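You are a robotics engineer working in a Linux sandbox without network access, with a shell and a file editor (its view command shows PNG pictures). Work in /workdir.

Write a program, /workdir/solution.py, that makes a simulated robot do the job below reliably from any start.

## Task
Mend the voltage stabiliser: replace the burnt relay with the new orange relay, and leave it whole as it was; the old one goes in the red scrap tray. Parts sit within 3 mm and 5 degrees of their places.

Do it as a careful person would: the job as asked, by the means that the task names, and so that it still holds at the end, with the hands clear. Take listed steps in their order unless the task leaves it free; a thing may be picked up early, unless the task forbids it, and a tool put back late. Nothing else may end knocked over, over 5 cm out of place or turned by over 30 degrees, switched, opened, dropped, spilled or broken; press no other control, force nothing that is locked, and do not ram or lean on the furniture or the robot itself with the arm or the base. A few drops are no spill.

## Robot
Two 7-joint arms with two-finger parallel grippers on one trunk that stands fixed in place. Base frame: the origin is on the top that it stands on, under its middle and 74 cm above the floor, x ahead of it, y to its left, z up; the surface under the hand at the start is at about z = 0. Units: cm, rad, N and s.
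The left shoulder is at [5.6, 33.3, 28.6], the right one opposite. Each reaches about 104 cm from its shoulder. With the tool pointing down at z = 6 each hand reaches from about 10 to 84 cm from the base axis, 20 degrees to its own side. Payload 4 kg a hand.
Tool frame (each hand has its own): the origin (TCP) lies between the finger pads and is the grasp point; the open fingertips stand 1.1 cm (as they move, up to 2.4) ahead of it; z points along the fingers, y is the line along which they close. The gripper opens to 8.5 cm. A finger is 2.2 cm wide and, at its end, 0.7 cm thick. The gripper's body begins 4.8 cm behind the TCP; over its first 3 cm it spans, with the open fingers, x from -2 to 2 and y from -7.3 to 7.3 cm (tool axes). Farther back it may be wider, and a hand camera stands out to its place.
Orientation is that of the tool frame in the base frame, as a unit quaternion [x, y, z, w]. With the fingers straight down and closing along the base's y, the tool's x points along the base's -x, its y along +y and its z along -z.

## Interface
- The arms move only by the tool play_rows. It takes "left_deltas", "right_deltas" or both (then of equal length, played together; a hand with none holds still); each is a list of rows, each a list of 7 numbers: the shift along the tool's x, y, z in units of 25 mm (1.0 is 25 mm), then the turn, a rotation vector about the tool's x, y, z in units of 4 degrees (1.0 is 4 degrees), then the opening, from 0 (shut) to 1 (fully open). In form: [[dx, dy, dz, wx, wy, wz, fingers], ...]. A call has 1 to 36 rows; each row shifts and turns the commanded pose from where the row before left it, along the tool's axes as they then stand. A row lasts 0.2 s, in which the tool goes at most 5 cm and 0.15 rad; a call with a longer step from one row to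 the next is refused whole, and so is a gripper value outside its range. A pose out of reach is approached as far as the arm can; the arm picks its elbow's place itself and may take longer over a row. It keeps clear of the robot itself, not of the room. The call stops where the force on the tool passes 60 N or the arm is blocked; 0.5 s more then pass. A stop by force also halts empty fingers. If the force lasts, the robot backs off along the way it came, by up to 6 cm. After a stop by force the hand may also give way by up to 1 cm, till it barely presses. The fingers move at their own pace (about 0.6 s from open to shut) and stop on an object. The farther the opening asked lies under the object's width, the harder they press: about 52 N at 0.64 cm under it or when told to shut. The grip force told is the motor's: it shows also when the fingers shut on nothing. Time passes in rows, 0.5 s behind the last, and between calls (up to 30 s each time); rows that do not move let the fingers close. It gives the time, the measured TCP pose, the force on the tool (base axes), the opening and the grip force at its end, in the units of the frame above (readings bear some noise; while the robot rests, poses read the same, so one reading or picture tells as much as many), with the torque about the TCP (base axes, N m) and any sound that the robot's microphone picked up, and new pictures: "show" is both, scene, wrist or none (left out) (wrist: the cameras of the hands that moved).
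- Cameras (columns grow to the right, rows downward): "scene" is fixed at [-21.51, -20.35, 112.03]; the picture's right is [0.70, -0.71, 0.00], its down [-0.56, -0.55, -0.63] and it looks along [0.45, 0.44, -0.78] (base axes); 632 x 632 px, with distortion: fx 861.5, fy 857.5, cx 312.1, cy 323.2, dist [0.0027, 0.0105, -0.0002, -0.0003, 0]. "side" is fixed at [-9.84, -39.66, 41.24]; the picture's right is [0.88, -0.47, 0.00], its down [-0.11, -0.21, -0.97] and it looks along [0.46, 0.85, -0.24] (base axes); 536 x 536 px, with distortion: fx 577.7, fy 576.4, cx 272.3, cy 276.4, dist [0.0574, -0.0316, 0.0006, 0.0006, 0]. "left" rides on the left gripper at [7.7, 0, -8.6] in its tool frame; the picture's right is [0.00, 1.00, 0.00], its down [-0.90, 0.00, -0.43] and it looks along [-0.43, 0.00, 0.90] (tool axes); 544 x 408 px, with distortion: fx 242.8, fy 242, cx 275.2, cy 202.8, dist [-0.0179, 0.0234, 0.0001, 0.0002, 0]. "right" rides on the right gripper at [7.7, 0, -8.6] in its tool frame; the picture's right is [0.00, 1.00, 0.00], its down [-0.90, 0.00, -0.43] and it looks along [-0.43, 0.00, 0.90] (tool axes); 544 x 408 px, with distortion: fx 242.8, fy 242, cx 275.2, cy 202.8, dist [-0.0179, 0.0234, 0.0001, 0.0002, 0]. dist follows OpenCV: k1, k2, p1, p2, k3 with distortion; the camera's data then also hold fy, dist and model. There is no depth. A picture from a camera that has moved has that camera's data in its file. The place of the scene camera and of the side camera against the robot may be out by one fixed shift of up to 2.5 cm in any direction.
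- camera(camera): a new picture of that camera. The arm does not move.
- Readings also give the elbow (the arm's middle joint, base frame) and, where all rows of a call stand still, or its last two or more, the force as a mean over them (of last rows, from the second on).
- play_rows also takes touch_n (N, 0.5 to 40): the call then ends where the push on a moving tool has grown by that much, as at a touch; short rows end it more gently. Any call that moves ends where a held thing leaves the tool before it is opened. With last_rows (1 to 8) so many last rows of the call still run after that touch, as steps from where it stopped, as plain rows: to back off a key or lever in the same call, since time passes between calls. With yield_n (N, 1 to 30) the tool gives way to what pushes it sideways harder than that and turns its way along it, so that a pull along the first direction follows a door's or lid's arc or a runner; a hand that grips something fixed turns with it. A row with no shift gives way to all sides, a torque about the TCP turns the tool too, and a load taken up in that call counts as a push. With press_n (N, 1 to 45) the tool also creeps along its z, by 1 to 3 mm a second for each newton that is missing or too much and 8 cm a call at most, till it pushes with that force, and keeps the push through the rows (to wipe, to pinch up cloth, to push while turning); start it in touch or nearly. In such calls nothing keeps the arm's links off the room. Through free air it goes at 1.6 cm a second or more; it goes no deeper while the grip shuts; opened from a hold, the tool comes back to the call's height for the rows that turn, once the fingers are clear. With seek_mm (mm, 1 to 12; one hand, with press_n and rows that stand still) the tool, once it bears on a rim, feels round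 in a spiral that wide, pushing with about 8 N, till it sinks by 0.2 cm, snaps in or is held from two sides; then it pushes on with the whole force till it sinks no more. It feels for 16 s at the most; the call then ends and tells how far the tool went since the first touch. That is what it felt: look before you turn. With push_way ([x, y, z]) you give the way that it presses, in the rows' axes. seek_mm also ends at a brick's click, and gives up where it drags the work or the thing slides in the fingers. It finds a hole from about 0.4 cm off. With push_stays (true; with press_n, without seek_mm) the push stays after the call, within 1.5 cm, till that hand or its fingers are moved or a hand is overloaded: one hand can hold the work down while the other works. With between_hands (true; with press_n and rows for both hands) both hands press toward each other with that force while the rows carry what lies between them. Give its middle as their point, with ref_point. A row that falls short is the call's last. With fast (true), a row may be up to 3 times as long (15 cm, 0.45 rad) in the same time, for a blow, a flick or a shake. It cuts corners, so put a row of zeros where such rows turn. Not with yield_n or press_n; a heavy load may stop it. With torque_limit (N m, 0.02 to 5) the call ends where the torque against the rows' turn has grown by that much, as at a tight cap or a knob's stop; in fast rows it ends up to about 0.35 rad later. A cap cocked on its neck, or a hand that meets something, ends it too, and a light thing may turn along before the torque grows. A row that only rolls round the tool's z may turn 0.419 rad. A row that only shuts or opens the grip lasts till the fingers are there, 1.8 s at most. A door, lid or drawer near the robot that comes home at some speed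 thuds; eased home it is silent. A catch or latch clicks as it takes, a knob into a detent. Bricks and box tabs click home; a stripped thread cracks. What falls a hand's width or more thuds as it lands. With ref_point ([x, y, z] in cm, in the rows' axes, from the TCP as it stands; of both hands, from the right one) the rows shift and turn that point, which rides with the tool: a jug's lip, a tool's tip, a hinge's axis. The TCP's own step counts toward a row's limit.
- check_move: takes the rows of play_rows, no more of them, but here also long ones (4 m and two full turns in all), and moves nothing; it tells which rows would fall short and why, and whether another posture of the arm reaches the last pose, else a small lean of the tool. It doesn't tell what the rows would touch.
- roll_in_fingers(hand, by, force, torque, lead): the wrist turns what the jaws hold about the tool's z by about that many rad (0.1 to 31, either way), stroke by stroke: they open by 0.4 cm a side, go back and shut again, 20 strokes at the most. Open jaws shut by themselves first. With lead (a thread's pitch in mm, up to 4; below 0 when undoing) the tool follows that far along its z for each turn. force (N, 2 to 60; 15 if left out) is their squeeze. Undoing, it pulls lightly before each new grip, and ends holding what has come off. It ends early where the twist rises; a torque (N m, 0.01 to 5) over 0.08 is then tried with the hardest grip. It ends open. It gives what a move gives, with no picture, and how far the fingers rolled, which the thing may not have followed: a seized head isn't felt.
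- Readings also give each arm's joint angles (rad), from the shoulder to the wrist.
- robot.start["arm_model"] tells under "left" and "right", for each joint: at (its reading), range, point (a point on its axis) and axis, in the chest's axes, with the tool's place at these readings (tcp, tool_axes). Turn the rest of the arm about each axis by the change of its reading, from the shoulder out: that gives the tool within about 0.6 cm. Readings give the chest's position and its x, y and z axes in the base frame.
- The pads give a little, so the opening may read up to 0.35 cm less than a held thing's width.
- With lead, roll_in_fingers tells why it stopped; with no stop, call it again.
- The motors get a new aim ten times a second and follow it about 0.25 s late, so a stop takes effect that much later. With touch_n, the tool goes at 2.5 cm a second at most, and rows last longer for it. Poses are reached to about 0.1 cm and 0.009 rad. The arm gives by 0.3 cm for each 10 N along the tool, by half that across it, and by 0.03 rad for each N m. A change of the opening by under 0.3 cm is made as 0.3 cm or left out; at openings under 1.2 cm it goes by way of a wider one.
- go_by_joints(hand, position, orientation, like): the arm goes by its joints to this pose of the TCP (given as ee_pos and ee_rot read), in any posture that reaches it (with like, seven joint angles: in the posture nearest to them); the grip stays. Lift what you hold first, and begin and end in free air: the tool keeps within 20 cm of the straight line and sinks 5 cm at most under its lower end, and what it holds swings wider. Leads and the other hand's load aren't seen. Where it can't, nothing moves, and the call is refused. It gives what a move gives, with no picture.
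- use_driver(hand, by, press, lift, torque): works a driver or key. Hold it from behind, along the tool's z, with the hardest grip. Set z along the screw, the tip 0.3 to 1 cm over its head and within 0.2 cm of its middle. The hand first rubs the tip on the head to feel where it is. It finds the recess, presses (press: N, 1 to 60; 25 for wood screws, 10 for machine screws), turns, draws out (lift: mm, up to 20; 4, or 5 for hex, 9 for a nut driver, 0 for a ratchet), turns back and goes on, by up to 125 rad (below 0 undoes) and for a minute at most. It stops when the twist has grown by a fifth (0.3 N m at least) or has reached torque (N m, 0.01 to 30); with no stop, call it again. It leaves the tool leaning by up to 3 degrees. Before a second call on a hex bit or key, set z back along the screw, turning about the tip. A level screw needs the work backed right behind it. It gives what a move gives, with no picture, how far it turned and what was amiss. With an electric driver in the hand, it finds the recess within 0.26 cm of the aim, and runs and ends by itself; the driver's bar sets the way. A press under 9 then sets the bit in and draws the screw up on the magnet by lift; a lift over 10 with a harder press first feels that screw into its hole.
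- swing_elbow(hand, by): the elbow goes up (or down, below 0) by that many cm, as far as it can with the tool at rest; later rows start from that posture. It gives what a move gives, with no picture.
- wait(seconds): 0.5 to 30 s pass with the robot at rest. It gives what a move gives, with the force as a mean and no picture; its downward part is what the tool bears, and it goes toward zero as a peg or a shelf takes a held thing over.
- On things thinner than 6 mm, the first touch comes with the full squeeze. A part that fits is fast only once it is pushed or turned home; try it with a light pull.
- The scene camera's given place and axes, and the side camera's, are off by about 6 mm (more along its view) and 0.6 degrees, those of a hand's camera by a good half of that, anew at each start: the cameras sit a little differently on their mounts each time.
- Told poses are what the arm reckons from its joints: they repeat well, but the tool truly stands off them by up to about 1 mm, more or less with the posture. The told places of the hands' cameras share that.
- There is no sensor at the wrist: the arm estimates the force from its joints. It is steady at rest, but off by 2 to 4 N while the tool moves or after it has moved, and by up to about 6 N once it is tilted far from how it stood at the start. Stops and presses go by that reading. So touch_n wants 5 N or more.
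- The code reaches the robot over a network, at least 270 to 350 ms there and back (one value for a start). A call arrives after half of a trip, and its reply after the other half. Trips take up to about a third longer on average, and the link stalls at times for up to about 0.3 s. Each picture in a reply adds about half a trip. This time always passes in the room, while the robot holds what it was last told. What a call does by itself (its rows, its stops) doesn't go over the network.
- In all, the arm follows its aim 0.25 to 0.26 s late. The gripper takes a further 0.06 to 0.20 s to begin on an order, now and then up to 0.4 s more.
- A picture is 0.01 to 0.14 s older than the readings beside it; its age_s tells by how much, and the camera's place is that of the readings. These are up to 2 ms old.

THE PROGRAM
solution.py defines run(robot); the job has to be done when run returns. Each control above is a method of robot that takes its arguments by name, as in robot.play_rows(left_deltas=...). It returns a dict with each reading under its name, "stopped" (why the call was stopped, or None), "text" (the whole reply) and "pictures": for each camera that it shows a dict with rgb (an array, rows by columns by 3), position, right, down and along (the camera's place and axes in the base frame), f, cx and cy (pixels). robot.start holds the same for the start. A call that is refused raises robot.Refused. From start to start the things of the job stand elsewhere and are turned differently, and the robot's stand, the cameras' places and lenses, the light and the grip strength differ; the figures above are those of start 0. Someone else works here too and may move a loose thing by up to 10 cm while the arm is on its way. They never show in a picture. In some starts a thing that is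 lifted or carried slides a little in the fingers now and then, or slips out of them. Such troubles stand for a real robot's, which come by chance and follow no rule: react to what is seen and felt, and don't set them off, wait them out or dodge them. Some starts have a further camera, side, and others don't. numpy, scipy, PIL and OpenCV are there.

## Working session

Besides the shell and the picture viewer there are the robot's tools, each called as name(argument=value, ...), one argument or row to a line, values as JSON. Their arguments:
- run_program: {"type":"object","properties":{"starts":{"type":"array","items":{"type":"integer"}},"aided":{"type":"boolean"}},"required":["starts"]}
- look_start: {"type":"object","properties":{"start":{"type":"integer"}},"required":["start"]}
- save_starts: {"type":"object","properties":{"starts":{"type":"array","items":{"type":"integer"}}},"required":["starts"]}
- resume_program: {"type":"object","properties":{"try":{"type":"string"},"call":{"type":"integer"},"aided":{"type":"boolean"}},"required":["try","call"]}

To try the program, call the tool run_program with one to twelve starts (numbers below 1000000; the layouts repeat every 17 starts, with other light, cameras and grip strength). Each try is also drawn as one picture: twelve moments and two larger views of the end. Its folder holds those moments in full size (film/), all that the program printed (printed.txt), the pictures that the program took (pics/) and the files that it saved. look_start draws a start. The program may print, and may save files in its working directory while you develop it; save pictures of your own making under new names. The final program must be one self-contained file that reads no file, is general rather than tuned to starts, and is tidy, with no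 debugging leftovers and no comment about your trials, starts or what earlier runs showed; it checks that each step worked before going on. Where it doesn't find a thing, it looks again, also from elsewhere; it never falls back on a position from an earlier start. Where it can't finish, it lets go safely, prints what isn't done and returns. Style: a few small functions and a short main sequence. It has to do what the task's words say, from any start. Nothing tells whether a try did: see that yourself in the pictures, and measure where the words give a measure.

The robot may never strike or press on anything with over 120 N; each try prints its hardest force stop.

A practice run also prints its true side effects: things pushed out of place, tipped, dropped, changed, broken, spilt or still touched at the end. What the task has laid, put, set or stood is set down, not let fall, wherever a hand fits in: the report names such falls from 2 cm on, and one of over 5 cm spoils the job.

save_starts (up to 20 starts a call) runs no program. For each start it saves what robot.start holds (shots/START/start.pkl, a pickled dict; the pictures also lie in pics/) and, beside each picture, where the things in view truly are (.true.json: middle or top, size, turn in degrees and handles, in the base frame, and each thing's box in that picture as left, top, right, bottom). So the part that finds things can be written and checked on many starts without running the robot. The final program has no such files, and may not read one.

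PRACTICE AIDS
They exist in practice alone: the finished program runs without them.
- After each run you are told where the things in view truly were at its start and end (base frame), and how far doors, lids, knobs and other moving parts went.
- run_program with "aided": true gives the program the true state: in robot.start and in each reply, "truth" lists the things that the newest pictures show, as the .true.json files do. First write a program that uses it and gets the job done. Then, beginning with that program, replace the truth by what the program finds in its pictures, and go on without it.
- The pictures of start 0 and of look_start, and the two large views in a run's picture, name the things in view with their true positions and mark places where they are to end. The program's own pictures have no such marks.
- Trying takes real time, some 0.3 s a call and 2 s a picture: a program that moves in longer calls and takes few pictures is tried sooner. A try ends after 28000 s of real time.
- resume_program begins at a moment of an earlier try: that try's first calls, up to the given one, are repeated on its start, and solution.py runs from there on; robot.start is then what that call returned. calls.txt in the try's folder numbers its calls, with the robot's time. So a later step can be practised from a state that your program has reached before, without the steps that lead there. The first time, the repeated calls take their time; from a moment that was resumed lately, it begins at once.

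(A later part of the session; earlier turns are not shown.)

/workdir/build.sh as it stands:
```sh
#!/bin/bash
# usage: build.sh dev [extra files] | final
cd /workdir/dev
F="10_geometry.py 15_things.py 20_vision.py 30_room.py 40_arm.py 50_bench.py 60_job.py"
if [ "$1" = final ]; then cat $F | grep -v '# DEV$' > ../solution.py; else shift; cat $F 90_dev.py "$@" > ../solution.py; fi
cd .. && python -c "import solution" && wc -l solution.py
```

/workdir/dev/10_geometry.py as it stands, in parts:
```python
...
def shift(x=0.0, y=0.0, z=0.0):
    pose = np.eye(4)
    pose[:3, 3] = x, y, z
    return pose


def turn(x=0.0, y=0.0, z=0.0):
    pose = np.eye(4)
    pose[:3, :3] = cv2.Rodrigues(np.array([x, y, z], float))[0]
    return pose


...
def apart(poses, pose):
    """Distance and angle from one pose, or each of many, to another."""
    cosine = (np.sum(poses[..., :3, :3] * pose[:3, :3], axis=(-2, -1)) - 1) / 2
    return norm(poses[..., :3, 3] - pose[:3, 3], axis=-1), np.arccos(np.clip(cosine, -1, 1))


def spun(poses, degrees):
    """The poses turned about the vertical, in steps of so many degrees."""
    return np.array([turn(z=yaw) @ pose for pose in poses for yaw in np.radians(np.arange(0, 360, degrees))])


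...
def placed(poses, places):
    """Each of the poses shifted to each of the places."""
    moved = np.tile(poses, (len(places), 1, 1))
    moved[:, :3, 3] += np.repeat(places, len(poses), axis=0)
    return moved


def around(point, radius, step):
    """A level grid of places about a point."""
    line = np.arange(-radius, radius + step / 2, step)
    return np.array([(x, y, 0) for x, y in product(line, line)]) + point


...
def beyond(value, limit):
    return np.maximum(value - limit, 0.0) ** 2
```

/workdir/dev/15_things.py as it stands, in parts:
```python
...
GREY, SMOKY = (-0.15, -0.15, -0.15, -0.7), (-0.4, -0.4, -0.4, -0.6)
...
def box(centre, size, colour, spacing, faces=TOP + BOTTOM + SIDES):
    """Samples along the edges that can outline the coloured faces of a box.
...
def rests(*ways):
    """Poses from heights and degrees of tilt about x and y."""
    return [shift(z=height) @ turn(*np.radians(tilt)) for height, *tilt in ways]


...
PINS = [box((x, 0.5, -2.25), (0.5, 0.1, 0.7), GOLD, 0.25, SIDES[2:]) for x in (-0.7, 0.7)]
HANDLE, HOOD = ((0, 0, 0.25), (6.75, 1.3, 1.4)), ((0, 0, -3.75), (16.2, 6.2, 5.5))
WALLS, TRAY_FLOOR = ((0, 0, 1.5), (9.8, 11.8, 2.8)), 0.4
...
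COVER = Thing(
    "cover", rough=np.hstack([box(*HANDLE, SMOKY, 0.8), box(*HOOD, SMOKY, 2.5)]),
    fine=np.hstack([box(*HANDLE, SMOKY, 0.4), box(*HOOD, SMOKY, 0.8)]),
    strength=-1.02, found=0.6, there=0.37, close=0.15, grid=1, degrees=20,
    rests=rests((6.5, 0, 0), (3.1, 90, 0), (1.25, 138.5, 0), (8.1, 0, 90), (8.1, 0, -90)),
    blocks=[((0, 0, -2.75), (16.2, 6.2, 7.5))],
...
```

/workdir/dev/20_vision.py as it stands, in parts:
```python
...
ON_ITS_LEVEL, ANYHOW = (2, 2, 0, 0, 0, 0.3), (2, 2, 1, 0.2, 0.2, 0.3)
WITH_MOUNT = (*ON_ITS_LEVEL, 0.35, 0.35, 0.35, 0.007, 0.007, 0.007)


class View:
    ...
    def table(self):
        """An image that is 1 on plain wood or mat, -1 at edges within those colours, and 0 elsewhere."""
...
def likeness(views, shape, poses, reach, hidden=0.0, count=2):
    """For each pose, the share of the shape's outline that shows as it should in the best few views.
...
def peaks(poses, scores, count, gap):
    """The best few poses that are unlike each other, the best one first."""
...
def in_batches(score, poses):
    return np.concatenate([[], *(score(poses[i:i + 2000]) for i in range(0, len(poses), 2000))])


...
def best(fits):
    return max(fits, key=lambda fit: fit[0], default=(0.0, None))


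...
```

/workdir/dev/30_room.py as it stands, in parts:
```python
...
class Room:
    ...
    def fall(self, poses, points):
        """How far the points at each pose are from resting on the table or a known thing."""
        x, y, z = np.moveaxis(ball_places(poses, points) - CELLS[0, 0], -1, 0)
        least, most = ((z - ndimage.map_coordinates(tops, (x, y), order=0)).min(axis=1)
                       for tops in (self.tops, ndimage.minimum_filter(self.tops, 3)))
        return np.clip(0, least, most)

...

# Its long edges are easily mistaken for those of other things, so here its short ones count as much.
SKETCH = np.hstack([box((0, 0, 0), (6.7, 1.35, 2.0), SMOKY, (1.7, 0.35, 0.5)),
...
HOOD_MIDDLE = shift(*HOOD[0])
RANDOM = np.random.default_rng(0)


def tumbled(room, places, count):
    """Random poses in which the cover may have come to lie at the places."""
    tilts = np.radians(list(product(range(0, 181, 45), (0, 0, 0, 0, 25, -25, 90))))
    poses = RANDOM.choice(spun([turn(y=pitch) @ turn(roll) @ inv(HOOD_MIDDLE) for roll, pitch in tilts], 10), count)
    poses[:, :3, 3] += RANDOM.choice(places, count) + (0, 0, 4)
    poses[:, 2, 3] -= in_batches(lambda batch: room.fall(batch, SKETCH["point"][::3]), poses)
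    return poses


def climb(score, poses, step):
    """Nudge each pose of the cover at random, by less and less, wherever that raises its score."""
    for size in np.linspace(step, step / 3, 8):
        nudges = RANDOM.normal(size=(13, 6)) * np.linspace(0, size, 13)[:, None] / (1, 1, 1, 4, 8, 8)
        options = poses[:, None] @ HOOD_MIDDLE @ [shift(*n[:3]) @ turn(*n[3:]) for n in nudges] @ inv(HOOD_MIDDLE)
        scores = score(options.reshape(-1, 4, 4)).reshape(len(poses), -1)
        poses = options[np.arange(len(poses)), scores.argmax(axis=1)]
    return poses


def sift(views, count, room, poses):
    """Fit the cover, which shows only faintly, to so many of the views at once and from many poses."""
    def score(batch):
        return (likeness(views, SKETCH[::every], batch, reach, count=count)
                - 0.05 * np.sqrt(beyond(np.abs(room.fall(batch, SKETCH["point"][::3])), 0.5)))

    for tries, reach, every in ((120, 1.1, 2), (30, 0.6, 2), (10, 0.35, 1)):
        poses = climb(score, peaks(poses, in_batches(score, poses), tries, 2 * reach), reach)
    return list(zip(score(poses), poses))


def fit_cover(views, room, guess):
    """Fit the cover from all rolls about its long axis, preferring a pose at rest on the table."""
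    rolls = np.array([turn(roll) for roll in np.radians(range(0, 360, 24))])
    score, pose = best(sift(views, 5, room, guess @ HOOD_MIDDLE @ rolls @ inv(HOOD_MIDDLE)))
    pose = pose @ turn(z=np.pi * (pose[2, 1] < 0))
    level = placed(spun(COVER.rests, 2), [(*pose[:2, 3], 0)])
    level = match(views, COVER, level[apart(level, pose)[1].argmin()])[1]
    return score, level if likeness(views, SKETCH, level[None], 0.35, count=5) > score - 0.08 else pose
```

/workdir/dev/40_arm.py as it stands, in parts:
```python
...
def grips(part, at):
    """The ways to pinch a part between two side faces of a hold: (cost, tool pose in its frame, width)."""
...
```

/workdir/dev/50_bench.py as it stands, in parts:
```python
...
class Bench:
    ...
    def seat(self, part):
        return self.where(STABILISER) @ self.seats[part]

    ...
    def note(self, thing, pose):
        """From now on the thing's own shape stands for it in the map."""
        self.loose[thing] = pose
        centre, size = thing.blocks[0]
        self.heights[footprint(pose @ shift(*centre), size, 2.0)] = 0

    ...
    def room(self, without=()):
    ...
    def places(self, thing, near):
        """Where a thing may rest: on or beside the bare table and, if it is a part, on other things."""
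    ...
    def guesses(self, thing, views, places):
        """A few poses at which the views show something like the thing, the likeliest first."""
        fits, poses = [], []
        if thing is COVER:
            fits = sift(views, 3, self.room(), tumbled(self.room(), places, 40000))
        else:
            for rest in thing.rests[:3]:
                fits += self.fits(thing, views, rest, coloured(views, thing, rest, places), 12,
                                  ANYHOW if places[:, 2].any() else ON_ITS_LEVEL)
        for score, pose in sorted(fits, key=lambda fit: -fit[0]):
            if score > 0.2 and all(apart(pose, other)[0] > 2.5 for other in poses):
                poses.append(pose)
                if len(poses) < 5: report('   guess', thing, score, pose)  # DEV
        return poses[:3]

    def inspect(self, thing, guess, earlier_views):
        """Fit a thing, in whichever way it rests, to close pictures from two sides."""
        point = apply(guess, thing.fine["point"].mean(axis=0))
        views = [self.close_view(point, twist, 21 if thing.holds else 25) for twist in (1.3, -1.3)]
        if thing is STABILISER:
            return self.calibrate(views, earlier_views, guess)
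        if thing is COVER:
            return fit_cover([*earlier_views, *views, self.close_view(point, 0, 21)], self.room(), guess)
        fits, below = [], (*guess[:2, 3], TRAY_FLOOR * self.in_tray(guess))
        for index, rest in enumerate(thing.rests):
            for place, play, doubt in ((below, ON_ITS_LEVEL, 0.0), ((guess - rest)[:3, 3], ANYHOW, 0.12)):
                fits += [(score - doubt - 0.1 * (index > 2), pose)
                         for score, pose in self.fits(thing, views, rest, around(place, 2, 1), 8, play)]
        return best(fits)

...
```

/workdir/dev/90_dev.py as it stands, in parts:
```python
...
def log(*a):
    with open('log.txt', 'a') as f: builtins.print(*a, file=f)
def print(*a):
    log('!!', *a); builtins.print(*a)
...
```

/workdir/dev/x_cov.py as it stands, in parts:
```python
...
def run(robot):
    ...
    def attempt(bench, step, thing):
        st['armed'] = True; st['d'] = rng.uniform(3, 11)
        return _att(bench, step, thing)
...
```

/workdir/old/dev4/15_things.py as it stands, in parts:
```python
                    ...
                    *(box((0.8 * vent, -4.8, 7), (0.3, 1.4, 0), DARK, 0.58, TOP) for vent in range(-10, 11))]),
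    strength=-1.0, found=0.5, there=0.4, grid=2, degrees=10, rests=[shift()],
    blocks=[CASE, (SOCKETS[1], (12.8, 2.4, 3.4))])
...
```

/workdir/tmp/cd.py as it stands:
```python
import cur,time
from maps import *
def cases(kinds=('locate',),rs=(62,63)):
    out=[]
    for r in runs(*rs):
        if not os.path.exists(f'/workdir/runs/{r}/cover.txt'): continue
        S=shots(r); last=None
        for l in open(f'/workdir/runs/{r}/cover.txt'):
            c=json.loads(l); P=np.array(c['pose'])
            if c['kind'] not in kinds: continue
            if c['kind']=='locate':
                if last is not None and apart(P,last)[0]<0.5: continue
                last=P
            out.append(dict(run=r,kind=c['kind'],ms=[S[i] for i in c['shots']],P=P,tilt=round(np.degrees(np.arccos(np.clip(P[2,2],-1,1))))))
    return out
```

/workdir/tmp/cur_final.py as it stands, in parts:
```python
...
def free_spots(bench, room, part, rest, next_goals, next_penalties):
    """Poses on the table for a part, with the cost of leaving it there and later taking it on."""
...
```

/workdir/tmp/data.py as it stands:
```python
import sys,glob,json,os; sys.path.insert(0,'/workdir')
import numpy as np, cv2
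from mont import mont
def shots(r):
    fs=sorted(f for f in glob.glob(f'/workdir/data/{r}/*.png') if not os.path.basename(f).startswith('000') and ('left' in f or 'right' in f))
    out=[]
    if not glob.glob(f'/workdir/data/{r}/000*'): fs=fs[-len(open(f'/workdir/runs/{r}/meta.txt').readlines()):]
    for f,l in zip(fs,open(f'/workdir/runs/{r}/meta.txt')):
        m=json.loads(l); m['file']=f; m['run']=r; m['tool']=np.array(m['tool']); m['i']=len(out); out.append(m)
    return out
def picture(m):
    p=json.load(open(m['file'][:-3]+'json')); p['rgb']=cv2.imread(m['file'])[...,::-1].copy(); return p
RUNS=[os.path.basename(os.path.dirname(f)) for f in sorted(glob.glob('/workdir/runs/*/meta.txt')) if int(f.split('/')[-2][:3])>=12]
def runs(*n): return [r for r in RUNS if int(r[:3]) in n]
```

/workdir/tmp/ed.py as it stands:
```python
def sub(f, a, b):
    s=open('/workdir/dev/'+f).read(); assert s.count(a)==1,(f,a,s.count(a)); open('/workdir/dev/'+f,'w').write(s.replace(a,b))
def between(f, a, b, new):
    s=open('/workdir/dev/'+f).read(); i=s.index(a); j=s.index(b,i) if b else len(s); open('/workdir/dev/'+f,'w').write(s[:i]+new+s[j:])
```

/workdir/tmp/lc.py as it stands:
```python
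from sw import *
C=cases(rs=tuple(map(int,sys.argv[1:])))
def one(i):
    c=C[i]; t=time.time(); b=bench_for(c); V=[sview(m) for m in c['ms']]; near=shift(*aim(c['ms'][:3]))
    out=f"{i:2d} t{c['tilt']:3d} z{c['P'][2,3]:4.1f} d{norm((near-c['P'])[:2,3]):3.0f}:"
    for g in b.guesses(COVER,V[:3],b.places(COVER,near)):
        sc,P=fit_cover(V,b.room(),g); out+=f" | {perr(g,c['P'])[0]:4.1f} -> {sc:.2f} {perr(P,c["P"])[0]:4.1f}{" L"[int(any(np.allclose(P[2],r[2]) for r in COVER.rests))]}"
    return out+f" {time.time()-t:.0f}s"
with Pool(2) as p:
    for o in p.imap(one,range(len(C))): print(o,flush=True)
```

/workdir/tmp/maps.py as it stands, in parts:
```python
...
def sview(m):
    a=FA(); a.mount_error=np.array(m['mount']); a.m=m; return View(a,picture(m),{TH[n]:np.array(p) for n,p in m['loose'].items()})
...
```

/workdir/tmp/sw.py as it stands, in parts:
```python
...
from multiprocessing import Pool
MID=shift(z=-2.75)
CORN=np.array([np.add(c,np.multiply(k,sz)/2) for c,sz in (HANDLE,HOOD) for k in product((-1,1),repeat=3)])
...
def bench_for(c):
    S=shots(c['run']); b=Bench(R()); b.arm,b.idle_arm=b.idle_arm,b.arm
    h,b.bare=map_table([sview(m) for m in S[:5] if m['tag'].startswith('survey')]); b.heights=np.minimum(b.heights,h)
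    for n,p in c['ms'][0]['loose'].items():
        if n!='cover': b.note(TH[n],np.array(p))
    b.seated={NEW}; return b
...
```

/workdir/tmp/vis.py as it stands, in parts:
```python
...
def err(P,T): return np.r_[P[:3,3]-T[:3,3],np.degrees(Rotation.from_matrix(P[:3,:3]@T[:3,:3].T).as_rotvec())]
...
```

```bash
cd /workdir/tmp && grep -n "HANDLE\|HOOD" ../dev/[1-6]*.py | cut -c1-150; python - <<'E'
from ed import *
between('15_things.py','HANDLE, HOOD =','WALLS,','''# The cover's long edges are easily mistaken for those of other things, so its short ones get as many samples.
HOOD_MIDDLE = shift(z=-3.8)
HANDLE_AND_HOOD = np.hstack([box((0, 0, 0), (6.7, 1.35, 2.0), SMOKY, (1.7, 0.35, 0.5)),
                             box(HOOD_MIDDLE[:3, 3], (16.1, 6.0, 5.4), SMOKY, (2.0, 0.75, 0.7))])
''')
between('15_things.py','    "cover", rough','    strength=-1.02','''    "cover", rough=HANDLE_AND_HOOD[::2], fine=HANDLE_AND_HOOD,
''')
sub('15_things.py','strength=-1.02, found=0.6,','strength=-1.0, found=0.5,')
between('30_room.py','# Its long edges',None,'''RANDOM = np.random.default_rng(0)


def tumbled(room, places, count):
    """Random poses in which the cover may have come to lie at the places."""
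    tilts = np.radians(list(product(range(0, 181, 45), (0, 0, 0, 0, 25, -25, 90))))
    poses = RANDOM.choice(spun([turn(y=pitch) @ turn(roll) @ inv(HOOD_MIDDLE) for roll, pitch in tilts], 10), count)
    poses[:, :3, 3] += RANDOM.choice(places, count) + (0, 0, 4)
    poses[:, 2, 3] -= in_batches(lambda batch: room.fall(batch, COVER.rough["point"]), poses)
    return poses


def climb(score, poses, play):
    """Nudge each pose of the cover at random, by less and less, wherever that raises its score."""
    for size in np.linspace(1, 0.3, 10):
        nudges = RANDOM.normal(size=(13, 6)) * np.linspace(0, size, 13)[:, None] * play
        middles = placed([shift()], (poses @ HOOD_MIDDLE)[:, :3, 3])[:, None]
        options = middles @ [shift(*n[:3]) @ turn(*n[3:]) for n in nudges] @ inv(middles) @ poses[:, None]
        scores = score(options.reshape(-1, 4, 4)).reshape(len(poses), -1)
        poses = options[np.arange(len(poses)), scores.argmax(axis=1)]
    return poses


def sift(views, count, room, poses, play=ANYHOW):
    """Fit the cover, which shows only faintly, to so many of the views at once and from many poses."""
    def score(batch):
        return (likeness(views, shape, batch, reach, count=count)
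                - 0.05 * np.sqrt(beyond(np.abs(room.fall(batch, COVER.rough["point"])), 0.5)))

    for tries, reach, shape in ((200, 1.1, COVER.rough), (40, 0.6, COVER.fine), (10, 0.3, COVER.fine)):
        poses = peaks(poses, in_batches(score, poses), tries, 2 * reach)
        poses = climb(score, poses, np.multiply(play, reach / 2))
    return list(zip(score(poses), poses))


def fit_cover(views, room, guess):
    """Fit the cover from all rolls about its long axis, preferring a pose at rest on the table."""
    changes = [shift(along) @ turn(np.radians(roll)) for along in (-2.5, 0, 2.5) for roll in range(0, 360, 24)]
    score, pose = best(sift(views, 5, room, guess @ HOOD_MIDDLE @ changes @ inv(HOOD_MIDDLE)))
    pose = pose @ turn(z=np.pi * (pose[2, 1] < 0))  # rolled the same way as its rests are
    level = placed(spun(COVER.rests, 2), [(*pose[:2, 3], 0)])
    level_score, level = best(sift(views, 5, room, level[[apart(level, pose)[1].argmin()]], ON_ITS_LEVEL))
    return score, level if level_score > score - 0.08 else pose
''')
E
sed -i 's/^MID=shift(z=-2.75)/MID=shift(z=-2.75); HANDLE, HOOD = ((0, 0, 0.25), (6.75, 1.3, 1.4)), ((0, 0, -3.75), (16.2, 6.2, 5.5))/' sw.py
OMP_NUM_THREADS=1 OPENBLAS_NUM_THREADS=1 timeout 570 python lc.py 62 63
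```

```text
../dev/15_things.py:56:HANDLE, HOOD = ((0, 0, 0.25), (6.75, 1.3, 1.4)), ((0, 0, -3.75), (16.2, 6.2, 5.5))
../dev/15_things.py:84:    "cover", rough=np.hstack([box(*HANDLE, SMOKY, 0.8), box(*HOOD, SMOKY, 2.5)]),
../dev/15_things.py:85:    fine=np.hstack([box(*HANDLE, SMOKY, 0.4), box(*HOOD, SMOKY, 0.8)]),
../dev/30_room.py:73:HOOD_MIDDLE = shift(*HOOD[0])
../dev/30_room.py:80:    poses = RANDOM.choice(spun([turn(y=pitch) @ turn(roll) @ inv(HOOD_MIDDLE) for roll, pitch in tilts], 10), count)
../dev/30_room.py:90:        options = poses[:, None] @ HOOD_MIDDLE @ [shift(*n[:3]) @ turn(*n[3:]) for n in nudges] @ inv(HOOD_MIDDLE)
../dev/30_room.py:110:    score, pose = best(sift(views, 5, room, guess @ HOOD_MIDDLE @ rolls @ inv(HOOD_MIDDLE)))
 0 t138 z 1.2 d 10: |  0.5 -> 0.78  0.4L |  6.4 -> 0.77  0.3L |  7.0 -> 0.76  0.4L 14s
 1 t150 z 1.2 d  9: |  0.3 -> 0.72  0.9  |  7.8 -> 0.76  0.6  | 22.1 -> 0.29 20.1  15s
 2 t138 z 1.2 d  9: |  0.5 -> 0.63  0.3L |  6.4 -> 0.50  6.1  |  3.8 -> 0.60  0.2L 14s
 3 t138 z 1.2 d  9: |  0.4 -> 0.66  0.2L |  6.2 -> 0.66  0.2L |  9.4 -> 0.66  0.2L 14s
 4 t138 z 1.2 d 12: |  7.1 -> 0.60  0.2L | 22.9 -> 0.29 25.0  |  2.0 -> 0.61  0.2L 16s
 5 t 90 z 3.1 d 15: | 26.0 -> 0.29 26.4  |  2.5 -> 0.55  0.8L |  4.9 -> 0.58  0.8L 14s
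 6 t 90 z 3.1 d 10: |  1.3 -> 0.50  0.2L |  6.2 -> 0.55  0.1L | 23.2 -> 0.34 23.5  14s
 7 t138 z 1.2 d 19: |  0.5 -> 0.60  0.7L | 36.4 -> 0.31 36.4  | 26.2 -> 0.27 26.3  13s
 8 t150 z 1.2 d 13: |  0.9 -> 0.73  0.7  |  6.9 -> 0.76  0.6  | 22.7 -> 0.27 22.7  15s
 9 t 90 z 3.1 d 15: |  0.6 -> 0.76  0.1L | 22.7 -> 0.26 22.7  | 30.9 -> 0.26 31.7  14s
10 t  0 z 6.5 d 23: | 29.9 -> 0.26 36.2  | 29.1 -> 0.28 29.7  | 38.3 -> 0.23 38.4  14s
11 t  0 z 6.5 d  1: |  0.5 -> 0.86  0.4L |  7.4 -> 0.84  0.4L |  6.7 -> 0.82  0.4L 15s
12 t 90 z 3.1 d  9: | 13.6 -> 0.31  5.7L | 22.6 -> 0.31 22.6  | 11.7 -> 0.55  7.2  15s
13 t 90 z 3.1 d 17: | 33.0 -> 0.27 33.1  | 14.4 -> 0.39 14.0  | 23.2 -> 0.28 19.0L 14s
14 t 90 z 3.1 d  9: |  1.7 -> 0.59  0.8  | 15.2 -> 0.40  5.8L | 10.3 -> 0.49  1.6L 14s
15 t 90 z 3.1 d 17: |  0.4 -> 0.77  0.2L |  3.9 -> 0.77  0.2L |  9.6 -> 0.71  0.2L 14s
16 t148 z 1.3 d 14: |  1.5 -> 0.68  1.3L | 20.9 -> 0.29 18.2  12s
17 t145 z 1.3 d 10: |  0.9 -> 0.78  0.9L |  6.8 -> 0.77  0.8L | 30.2 -> 0.30 30.1  13s
18 t  0 z 6.5 d 18: |  0.5 -> 0.74  0.3L |  6.9 -> 0.74  0.2L | 20.5 -> 0.31 26.9  15s
19 t150 z 1.2 d 15: |  1.0 -> 0.66  0.7  | 26.3 -> 0.29 26.5  |  5.2 -> 0.70  0.7  15s
20 t150 z 1.2 d  8: |  1.3 -> 0.76  0.7  |  7.3 -> 0.72  1.7L | 29.3 -> 0.33 29.5  15s
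21 t  0 z 6.5 d  3: |  1.3 -> 0.69  0.2L | 14.8 -> 0.41 14.7L | 10.2 -> 0.32 10.4L 15s
22 t138 z 1.2 d 21: | 23.8 -> 0.28 24.4  | 26.6 -> 0.27 27.6  | 27.9 -> 0.26 29.5  15s
23 t138 z 1.2 d 13: |  1.0 -> 0.55  0.2L |  7.2 -> 0.57  0.2L |  9.7 -> 0.55  0.2L 16s
24 t180 z 1.1 d 12: |  0.9 -> 0.65  0.5  | 11.0 -> 0.54  2.0  | 20.6 -> 0.28 17.9  16s
```

```bash
cd /workdir/tmp && python - <<'E'
from ed import *
between('30_room.py','RANDOM = np',None,'''RANDOM = np.random.default_rng(0)


def tumbled(room, places):
    """Poses in which the cover may have come to lie at the places: all usual ones, and some odd ones."""
    places = np.unique(places[:, :2] // 2 * 2, axis=0) @ np.eye(2, 3)
    tilts = np.radians(list(product(range(0, 181, 45), (0, 25, -25, 90))))
    usual = spun([shift(*-(rest @ HOOD_MIDDLE)[:2, 3]) @ rest for rest in COVER.rests[:3]], 12)
    odd = spun([shift(z=6) @ turn(y=pitch) @ turn(roll) @ inv(HOOD_MIDDLE) for roll, pitch in tilts], 12)
    poses = np.concatenate([placed([*usual, *RANDOM.choice(odd, 60)], [place]) for place in places])
    poses[:, 2, 3] -= in_batches(lambda batch: room.fall(batch, COVER.rough["point"][::2]), poses)
    return poses


def climb(score, poses, step):
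    """Nudge each pose of the cover at random, by less and less, wherever that raises its score."""
    for size in np.linspace(step, step / 3, 10):
        nudges = RANDOM.normal(size=(13, 6)) * np.linspace(0, size, 13)[:, None] / (1, 1, 1, 4, 8, 8)
        options = poses[:, None] @ HOOD_MIDDLE @ [shift(*n[:3]) @ turn(*n[3:]) for n in nudges] @ inv(HOOD_MIDDLE)
        scores = score(options.reshape(-1, 4, 4)).reshape(len(poses), -1)
        poses = options[np.arange(len(poses)), scores.argmax(axis=1)]
    return poses


def sift(views, count, room, poses):
    """Fit the cover, which shows only faintly, to so many of the views at once and from many poses."""
    def score(batch):
        return (likeness(views, shape, batch, reach, count=count)
                - 0.05 * np.sqrt(beyond(np.abs(room.fall(batch, COVER.rough["point"][::2])), 0.5)))

    for tries, reach, shape in ((150, 1.1, COVER.rough), (30, 0.6, COVER.fine), (10, 0.3, COVER.fine)):
        poses = climb(score, peaks(poses, in_batches(score, poses), tries, 2 * reach), reach)
    return list(zip(score(poses), poses))


def fit_cover(views, room, guess):
    """Fit the cover from all rolls about its long axis, preferring a pose at rest on the table."""
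    changes = [shift(along) @ turn(np.radians(roll)) for along in (-2.5, 0, 2.5) for roll in range(0, 360, 24)]
    score, pose = best(sift(views, 5, room, guess @ HOOD_MIDDLE @ changes @ inv(HOOD_MIDDLE)))
    pose = pose @ turn(z=np.pi * (pose[2, 1] < 0))  # rolled the same way as its rests are
    level = spun(COVER.rests, 1)
    level = placed(level[apart(level, pose)[1].argsort()[:11]], around((*pose[:2, 3], 0), 1.2, 0.2))
    return best([(score - 0.06, pose), *zip(likeness(views, COVER.fine, level, 0.3, count=5), level)])
''')
sub('15_things.py','strength=-1.0, found=0.5,','strength=-1.0, found=0.48,')
E
OMP_NUM_THREADS=1 OPENBLAS_NUM_THREADS=1 timeout 570 python lc.py 62 63
```

```text
multiprocessing.pool.RemoteTraceback: 
"""
Traceback (most recent call last):
  File "/workdir/tmp/lc.py", line 6, in one
    for g in b.guesses(COVER,V[:3],b.places(COVER,near)):
             ~~~~~~~~~^^^^^^^^^^^^^^^^^^^^^^^^^^^^^^^^^^
  File "cur", line 898, in guesses
TypeError: tumbled() takes 2 positional arguments but 3 were given
"""

The above exception was the direct cause of the following exception:

Traceback (most recent call last):
  File "/workdir/tmp/lc.py", line 10, in <module>
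    for o in p.imap(one,range(len(C))): print(o,flush=True)
             ~~~~~~^^^^^^^^^^^^^^^^^^^
TypeError: tumbled() takes 2 positional arguments but 3 were given
```

```bash
cd /workdir/tmp && sed -i 's/places, 40000))/places))/' ../dev/50_bench.py; OMP_NUM_THREADS=1 OPENBLAS_NUM_THREADS=1 timeout 570 python lc.py 62 63
```

```text
 0 t138 z 1.2 d 10: |  0.5 -> 0.74  0.3L |  7.5 -> 0.75  0.4L |  6.7 -> 0.74  0.3L 15s
 1 t150 z 1.2 d  9: |  0.3 -> 0.72  0.2  |  7.2 -> 0.73  0.3  |  7.6 -> 0.71  0.6  16s
 2 t138 z 1.2 d  9: |  1.0 -> 0.44  6.0  |  6.4 -> 0.60  0.3L |  8.4 -> 0.60  0.4L 17s
 3 t138 z 1.2 d  9: |  0.5 -> 0.63  0.2L |  9.4 -> 0.64  0.3L | 27.8 -> 0.27 27.2  16s
 4 t138 z 1.2 d 12: |  0.4 -> 0.57  0.3L |  6.7 -> 0.58  0.2L |  6.3 -> 0.58  0.1L 17s
 5 t 90 z 3.1 d 15: |  1.1 -> 0.53  0.8L | 24.4 -> 0.26 25.5  | 28.6 -> 0.20 29.1  15s
 6 t 90 z 3.1 d 10: |  1.0 -> 0.55  0.1L |  6.6 -> 0.56  0.2L | 13.8 -> 0.35 13.1L 14s
 7 t138 z 1.2 d 19: |  0.9 -> 0.59  0.7L | 26.9 -> 0.28 26.1  | 36.4 -> 0.24 36.6  14s
 8 t150 z 1.2 d 13: |  0.7 -> 0.70  0.5  |  6.5 -> 0.70  0.3  |  7.5 -> 0.69  0.5  16s
 9 t 90 z 3.1 d 15: |  0.8 -> 0.73  0.3L | 33.8 -> 0.20 33.9  | 30.5 -> 0.19 31.7  16s
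10 t  0 z 6.5 d 23: | 36.7 -> 0.18 37.2  | 30.7 -> 0.26 30.8  |  0.6 -> 0.59  0.3L 16s
11 t  0 z 6.5 d  1: |  0.6 -> 0.79  0.6  |  7.0 -> 0.79  0.5  | 23.9 -> 0.38 24.9  15s
12 t 90 z 3.1 d  9: |  1.6 -> 0.63  1.3  | 17.5 -> 0.24 17.0  | 18.4 -> 0.29 18.3  16s
13 t 90 z 3.1 d 17: |  0.7 -> 0.67  0.1L | 35.4 -> 0.20 35.3  | 23.4 -> 0.18 23.2  16s
14 t 90 z 3.1 d  9: |  1.8 -> 0.60  0.2L | 18.2 -> 0.34 13.4  | 14.0 -> 0.36 16.3  15s
15 t 90 z 3.1 d 17: |  2.4 -> 0.75  0.2L | 16.0 -> 0.35 16.4L | 10.4 -> 0.76  0.2L 15s
16 t148 z 1.3 d 14: |  0.6 -> 0.68  0.2  |  4.4 -> 0.67  0.5  |  7.8 -> 0.63  1.1L 16s
17 t145 z 1.3 d 10: |  0.5 -> 0.73  1.0L |  5.8 -> 0.73  0.8L |  9.5 -> 0.72  0.8L 15s
18 t  0 z 6.5 d 18: |  0.3 -> 0.74  0.1L |  6.5 -> 0.74  0.1L |  6.8 -> 0.74  0.1L 15s
19 t150 z 1.2 d 15: |  0.6 -> 0.65  0.5  |  6.7 -> 0.63  0.8  | 28.7 -> 0.19 28.7  15s
20 t150 z 1.2 d  8: |  0.7 -> 0.69  0.5  | 11.0 -> 0.68  0.7  | 18.9 -> 0.26 20.5  16s
21 t  0 z 6.5 d  3: |  0.9 -> 0.68  0.0L | 14.9 -> 0.38 14.9  | 17.4 -> 0.28 17.5  15s
22 t138 z 1.2 d 21: | 24.9 -> 0.24 24.6  | 22.2 -> 0.29 20.8  |  0.7 -> 0.56  0.2L 16s
23 t138 z 1.2 d 13: |  0.6 -> 0.55  0.2L |  7.2 -> 0.54  0.1L |  9.7 -> 0.53  0.2L 16s
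24 t180 z 1.1 d 12: |  0.7 -> 0.62  0.7  | 10.3 -> 0.63  0.7  |  7.9 -> 0.59  0.6  14s
```

```bash
cd /workdir/tmp && cat > lv.py <<'E'
from sw import *
from vis import err
np.set_printoptions(precision=1,suppress=True)
C=cases()
def one(i):
    c=C[i]; b=bench_for(c); V=[sview(m) for m in c['ms']]; room=b.room()
    changes = [shift(along) @ turn(np.radians(roll)) for along in (-2.5, 0, 2.5) for roll in range(0, 360, 24)]
    score, pose = best(sift(V, 5, room, c['P'] @ HOOD_MIDDLE @ changes @ inv(HOOD_MIDDLE))); pose = pose @ turn(z=np.pi * (pose[2, 1] < 0))
    level = spun(COVER.rests, 1); level = placed(level[apart(level, pose)[1].argsort()[:11]], around((*pose[:2, 3], 0), 1.2, 0.2)); ls=likeness(V, COVER.fine, level, 0.3, count=5); L=level[ls.argmax()]
    return f"{i} t{c['tilt']} free {score:.2f} level {ls.max():.2f} d {score-ls.max():.2f} {err(pose,L)}"
with Pool(2) as p: print('\n'.join(p.map(one,range(len(C)))))
E
OMP_NUM_THREADS=1 python lv.py
```

```text
0 t138 free 0.77 level 0.74 d 0.03 [ 0.   0.  -0.  -3.6 -3.5  1. ]
1 t150 free 0.79 level 0.61 d 0.18 [  0.4   0.   -0.   -0.4 -11.3  -1.2]
2 t138 free 0.58 level 0.60 d -0.02 [ 0.   0.  -0.   2.1  1.1 -1.3]
3 t138 free 0.66 level 0.63 d 0.03 [ 0.2  0.  -0.3  0.4 -2.2 -0.5]
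4 t138 free 0.60 level 0.57 d 0.03 [ 0.  -0.2 -0.3 -1.6  1.8 -0.2]
5 t90 free 0.57 level 0.54 d 0.03 [ 0.  -0.2 -0.   3.  -1.5 -0.1]
6 t90 free 0.48 level 0.56 d -0.08 [ 0.   0.  -0.1  5.8  1.6  1.5]
7 t138 free 0.61 level 0.58 d 0.03 [ 0.   0.  -0.1 -0.7 -1.7 -0.8]
8 t150 free 0.75 level 0.59 d 0.17 [  0.2  -0.2  -0.3  -3.1 -15.3   1.6]
9 t90 free 0.76 level 0.74 d 0.03 [ 0.   0.   0.2  1.   1.8 -0.4]
10 t0 free 0.58 level 0.59 d -0.01 [ 0.   0.  -0.   0.6 -3.4 -0.6]
11 t0 free 0.85 level 0.77 d 0.08 [-0.2  0.   0.  -0.1 -3.2 -0.8]
12 t90 free 0.68 level 0.56 d 0.11 [ 0.   0.   0.3 -0.8  4.2  0.6]
13 t90 free 0.67 level 0.67 d -0.00 [ 0.   0.  -0.2 -2.8 -0.6  0.5]
14 t90 free 0.64 level 0.61 d 0.02 [ 0.   0.   0.3 -2.2 -3.2  0.5]
15 t90 free 0.77 level 0.76 d 0.01 [ 0.   0.   0.2 -3.1 -1.  -0.5]
16 t148 free 0.73 level 0.63 d 0.11 [  0.4   0.   -0.1   1.1 -10.1   1. ]
17 t145 free 0.78 level 0.73 d 0.05 [ 0.2  0.  -0.2  1.3 -5.9 -0.7]
18 t0 free 0.74 level 0.75 d -0.00 [ 0.   0.  -0.3  1.3 -5.2  1.3]
19 t150 free 0.70 level 0.55 d 0.15 [  0.6   0.   -0.1  -1.  -11.9   1. ]
20 t150 free 0.76 level 0.62 d 0.14 [  0.4   0.   -0.1   0.1 -11.1  -1. ]
21 t0 free 0.62 level 0.68 d -0.06 [ 0.   0.   0.  -1.5 -7.1  2. ]
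22 t138 free 0.57 level 0.56 d 0.01 [ 0.   0.  -0.1  0.4  0.9 -0. ]
23 t138 free 0.56 level 0.54 d 0.02 [ 0.   0.  -0.1  0.7  2.   0.4]
24 t180 free 0.67 level 0.32 d 0.35 [  0.2   0.   -0.2  -5.5 -39.8   0.5]
```

```bash
cd /workdir/tmp && python - <<'E'
from ed import *
sub('20_vision.py','''0.007, 0.007, 0.007)
''','''0.007, 0.007, 0.007)
DOUBT = 0.12  # the likeness taken off a fit that does not rest squarely on the table
''')
sub('30_room.py','score - 0.06','score - DOUBT'); sub('50_bench.py','ANYHOW, 0.12','ANYHOW, DOUBT'); sub('15_things.py','found=0.48','found=0.46')
E
grep -c "grip?" ../runs/063_start{11,16,3}/log.txt; tail -4 ../runs/063_start16/log.txt | cut -c1-150
cat > pg.py <<'E'
from sw import *
np.set_printoptions(precision=1,suppress=True,linewidth=200)
C=cases()
for i in map(int,sys.argv[1:]):
    c=C[i]; b=bench_for(c); P=c['P']; P=P@turn(z=np.pi*(P[2,1]<0)); b.note(COVER,P); arm=b.arm; part=COVER
    room, later_room = b.room(without=[part]), b.room(without=[part, *b.seated])
    up = free_spots(b, later_room, part, part.rests[0], b.seat(part)[None], 0.0)
    ly = [free_spots(b, room, part, rest, *up) for rest in part.rests if abs(rest[2, 2]) < 0.5]
    print(i,P[:3,3],P[:3,2],'flipped',c['P'][2,1]<0,[(len(g),round(p.min(initial=999))) for g,p in (up,*ly)]); rows=[]
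    for cost,grip,w in grips(part,P):
        c0=arm.cost(room,(P@grip)[None])[0]; rows.append([cost,c0,*[np.min(p+arm.cost(room,g@grip),initial=999) for g,p in (up,*ly)],w,*grip[:3,3]])
    rows=np.array(rows); print(rows[np.argsort(rows[:,0]+rows[:,1]+rows[:,2:6].min(1))[:5]]); print(rows[np.argsort(rows[:,1])[:3]])
E
python pg.py 8 16 19
```

```text
../runs/063_start11/log.txt:8
../runs/063_start16/log.txt:3
../runs/063_start3/log.txt:6
!! Trouble: the cover cannot be moved from where it seems to be.
inspect #137 cover 0.69 [42.06 18.88  1.29] err [-0.01  0.   -0.02] yaw 0.0 tilt 148/148
!! Trouble: the cover cannot be moved from where it seems to be.
!! Not done: put the cover back; take the cover off; put the cover back.
8 [36.2 21.7  1.2] [-0.5  0.1 -0.9] flipped True [(141, 15), (4, 72), (754, 30), (754, 30)]
[[ 10.3   2.8 999.  959.8 999.  286.7   0.2   8.    0.7  -6.9]
 [ 10.2   9.3 999.  568.8 999.  286.7   0.2   8.    0.6  -6.9]
 [ 10.3  11.5 999.  396.7 286.7 999.    0.2  -8.    0.7  -6.9]
 [ 10.2  17.7 999.  365.9 286.7 999.    0.2  -8.    0.6  -6.9]
 [ 10.3  54.9 999.  386.6 999.  286.7   0.2   8.    0.5  -7. ]]
[[ 10.3   2.8 999.  959.8 999.  286.7   0.2   8.    0.7  -6.9]
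 [ 10.2   9.3 999.  568.8 999.  286.7   0.2   8.    0.6  -6.9]
 [ 10.3  11.5 999.  396.7 286.7 999.    0.2  -8.    0.7  -6.9]]
16 [42.1 18.8  1.3] [-0.5 -0.  -0.8] flipped True [(850, 13), (455, 36), (2242, 28), (2242, 28)]
[[ 10.3   4.8 999.   39.8 999.  283.8   0.2   8.    0.7  -6.9]
 [ 10.3   7.9 999.   54.1 283.8 999.    0.2  -8.    0.7  -6.9]
 [ 10.2  21.5 999.   41.7 999.  283.8   0.2   8.    0.6  -6.9]
 [ 10.2  19.9 999.   56.4 283.8 999.    0.2  -8.    0.6  -6.9]
 [ 10.3  75.3 999.   51.1 283.8 999.    0.2  -8.    0.5  -7. ]]
[[ 10.3   4.8 999.   39.8 999.  283.8   0.2   8.    0.7  -6.9]
 [ 10.3   7.9 999.   54.1 283.8 999.    0.2  -8.    0.7  -6.9]
 [ 10.2  19.9 999.   56.4 283.8 999.    0.2  -8.    0.6  -6.9]]
19 [39.3 16.3  1.2] [-0.5 -0.1 -0.9] flipped True [(382, 11), (238, 36), (1465, 25), (1465, 25)]
[[ 10.3   1.6 999.   58.3 999.  280.8   0.2   8.    0.7  -6.9]
 [ 10.2   7.5 999.   76.3 999.  280.8   0.2   8.    0.6  -6.9]
 [ 10.3   2.2 999.   97.  280.8 999.    0.2  -8.    0.7  -6.9]
 [ 10.2  12.4 999.  106.4 280.8 999.    0.2  -8.    0.6  -6.9]
 [ 10.3  52.2 999.  109.5 999.  280.8   0.2   8.    0.5  -7. ]]
[[ 10.3   1.6 999.   58.3 999.  280.8   0.2   8.    0.7  -6.9]
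 [ 10.3   2.2 999.   97.  280.8 999.    0.2  -8.    0.7  -6.9]
 [ 10.2   7.5 999.   76.3 999.  280.8   0.2   8.    0.6  -6.9]]
```

```bash
cd /workdir && sed -i 's/rng.uniform(3, 11)/rng.uniform(1, 11)/' dev/x_cov.py && cat >> dev/x_cov.py <<'E'
SEEN = []
def print(*a):
    log('!!', *a)
    if SEEN[-2:] != [a, a]: builtins.print(*a)
    SEEN.append(a)
    if SEEN[-5:] == [a] * 5 and 'left the' not in a[0]: raise SystemError('practice cut short')
E
./build.sh dev x_cov.py
```

```text
1292 solution.py
```

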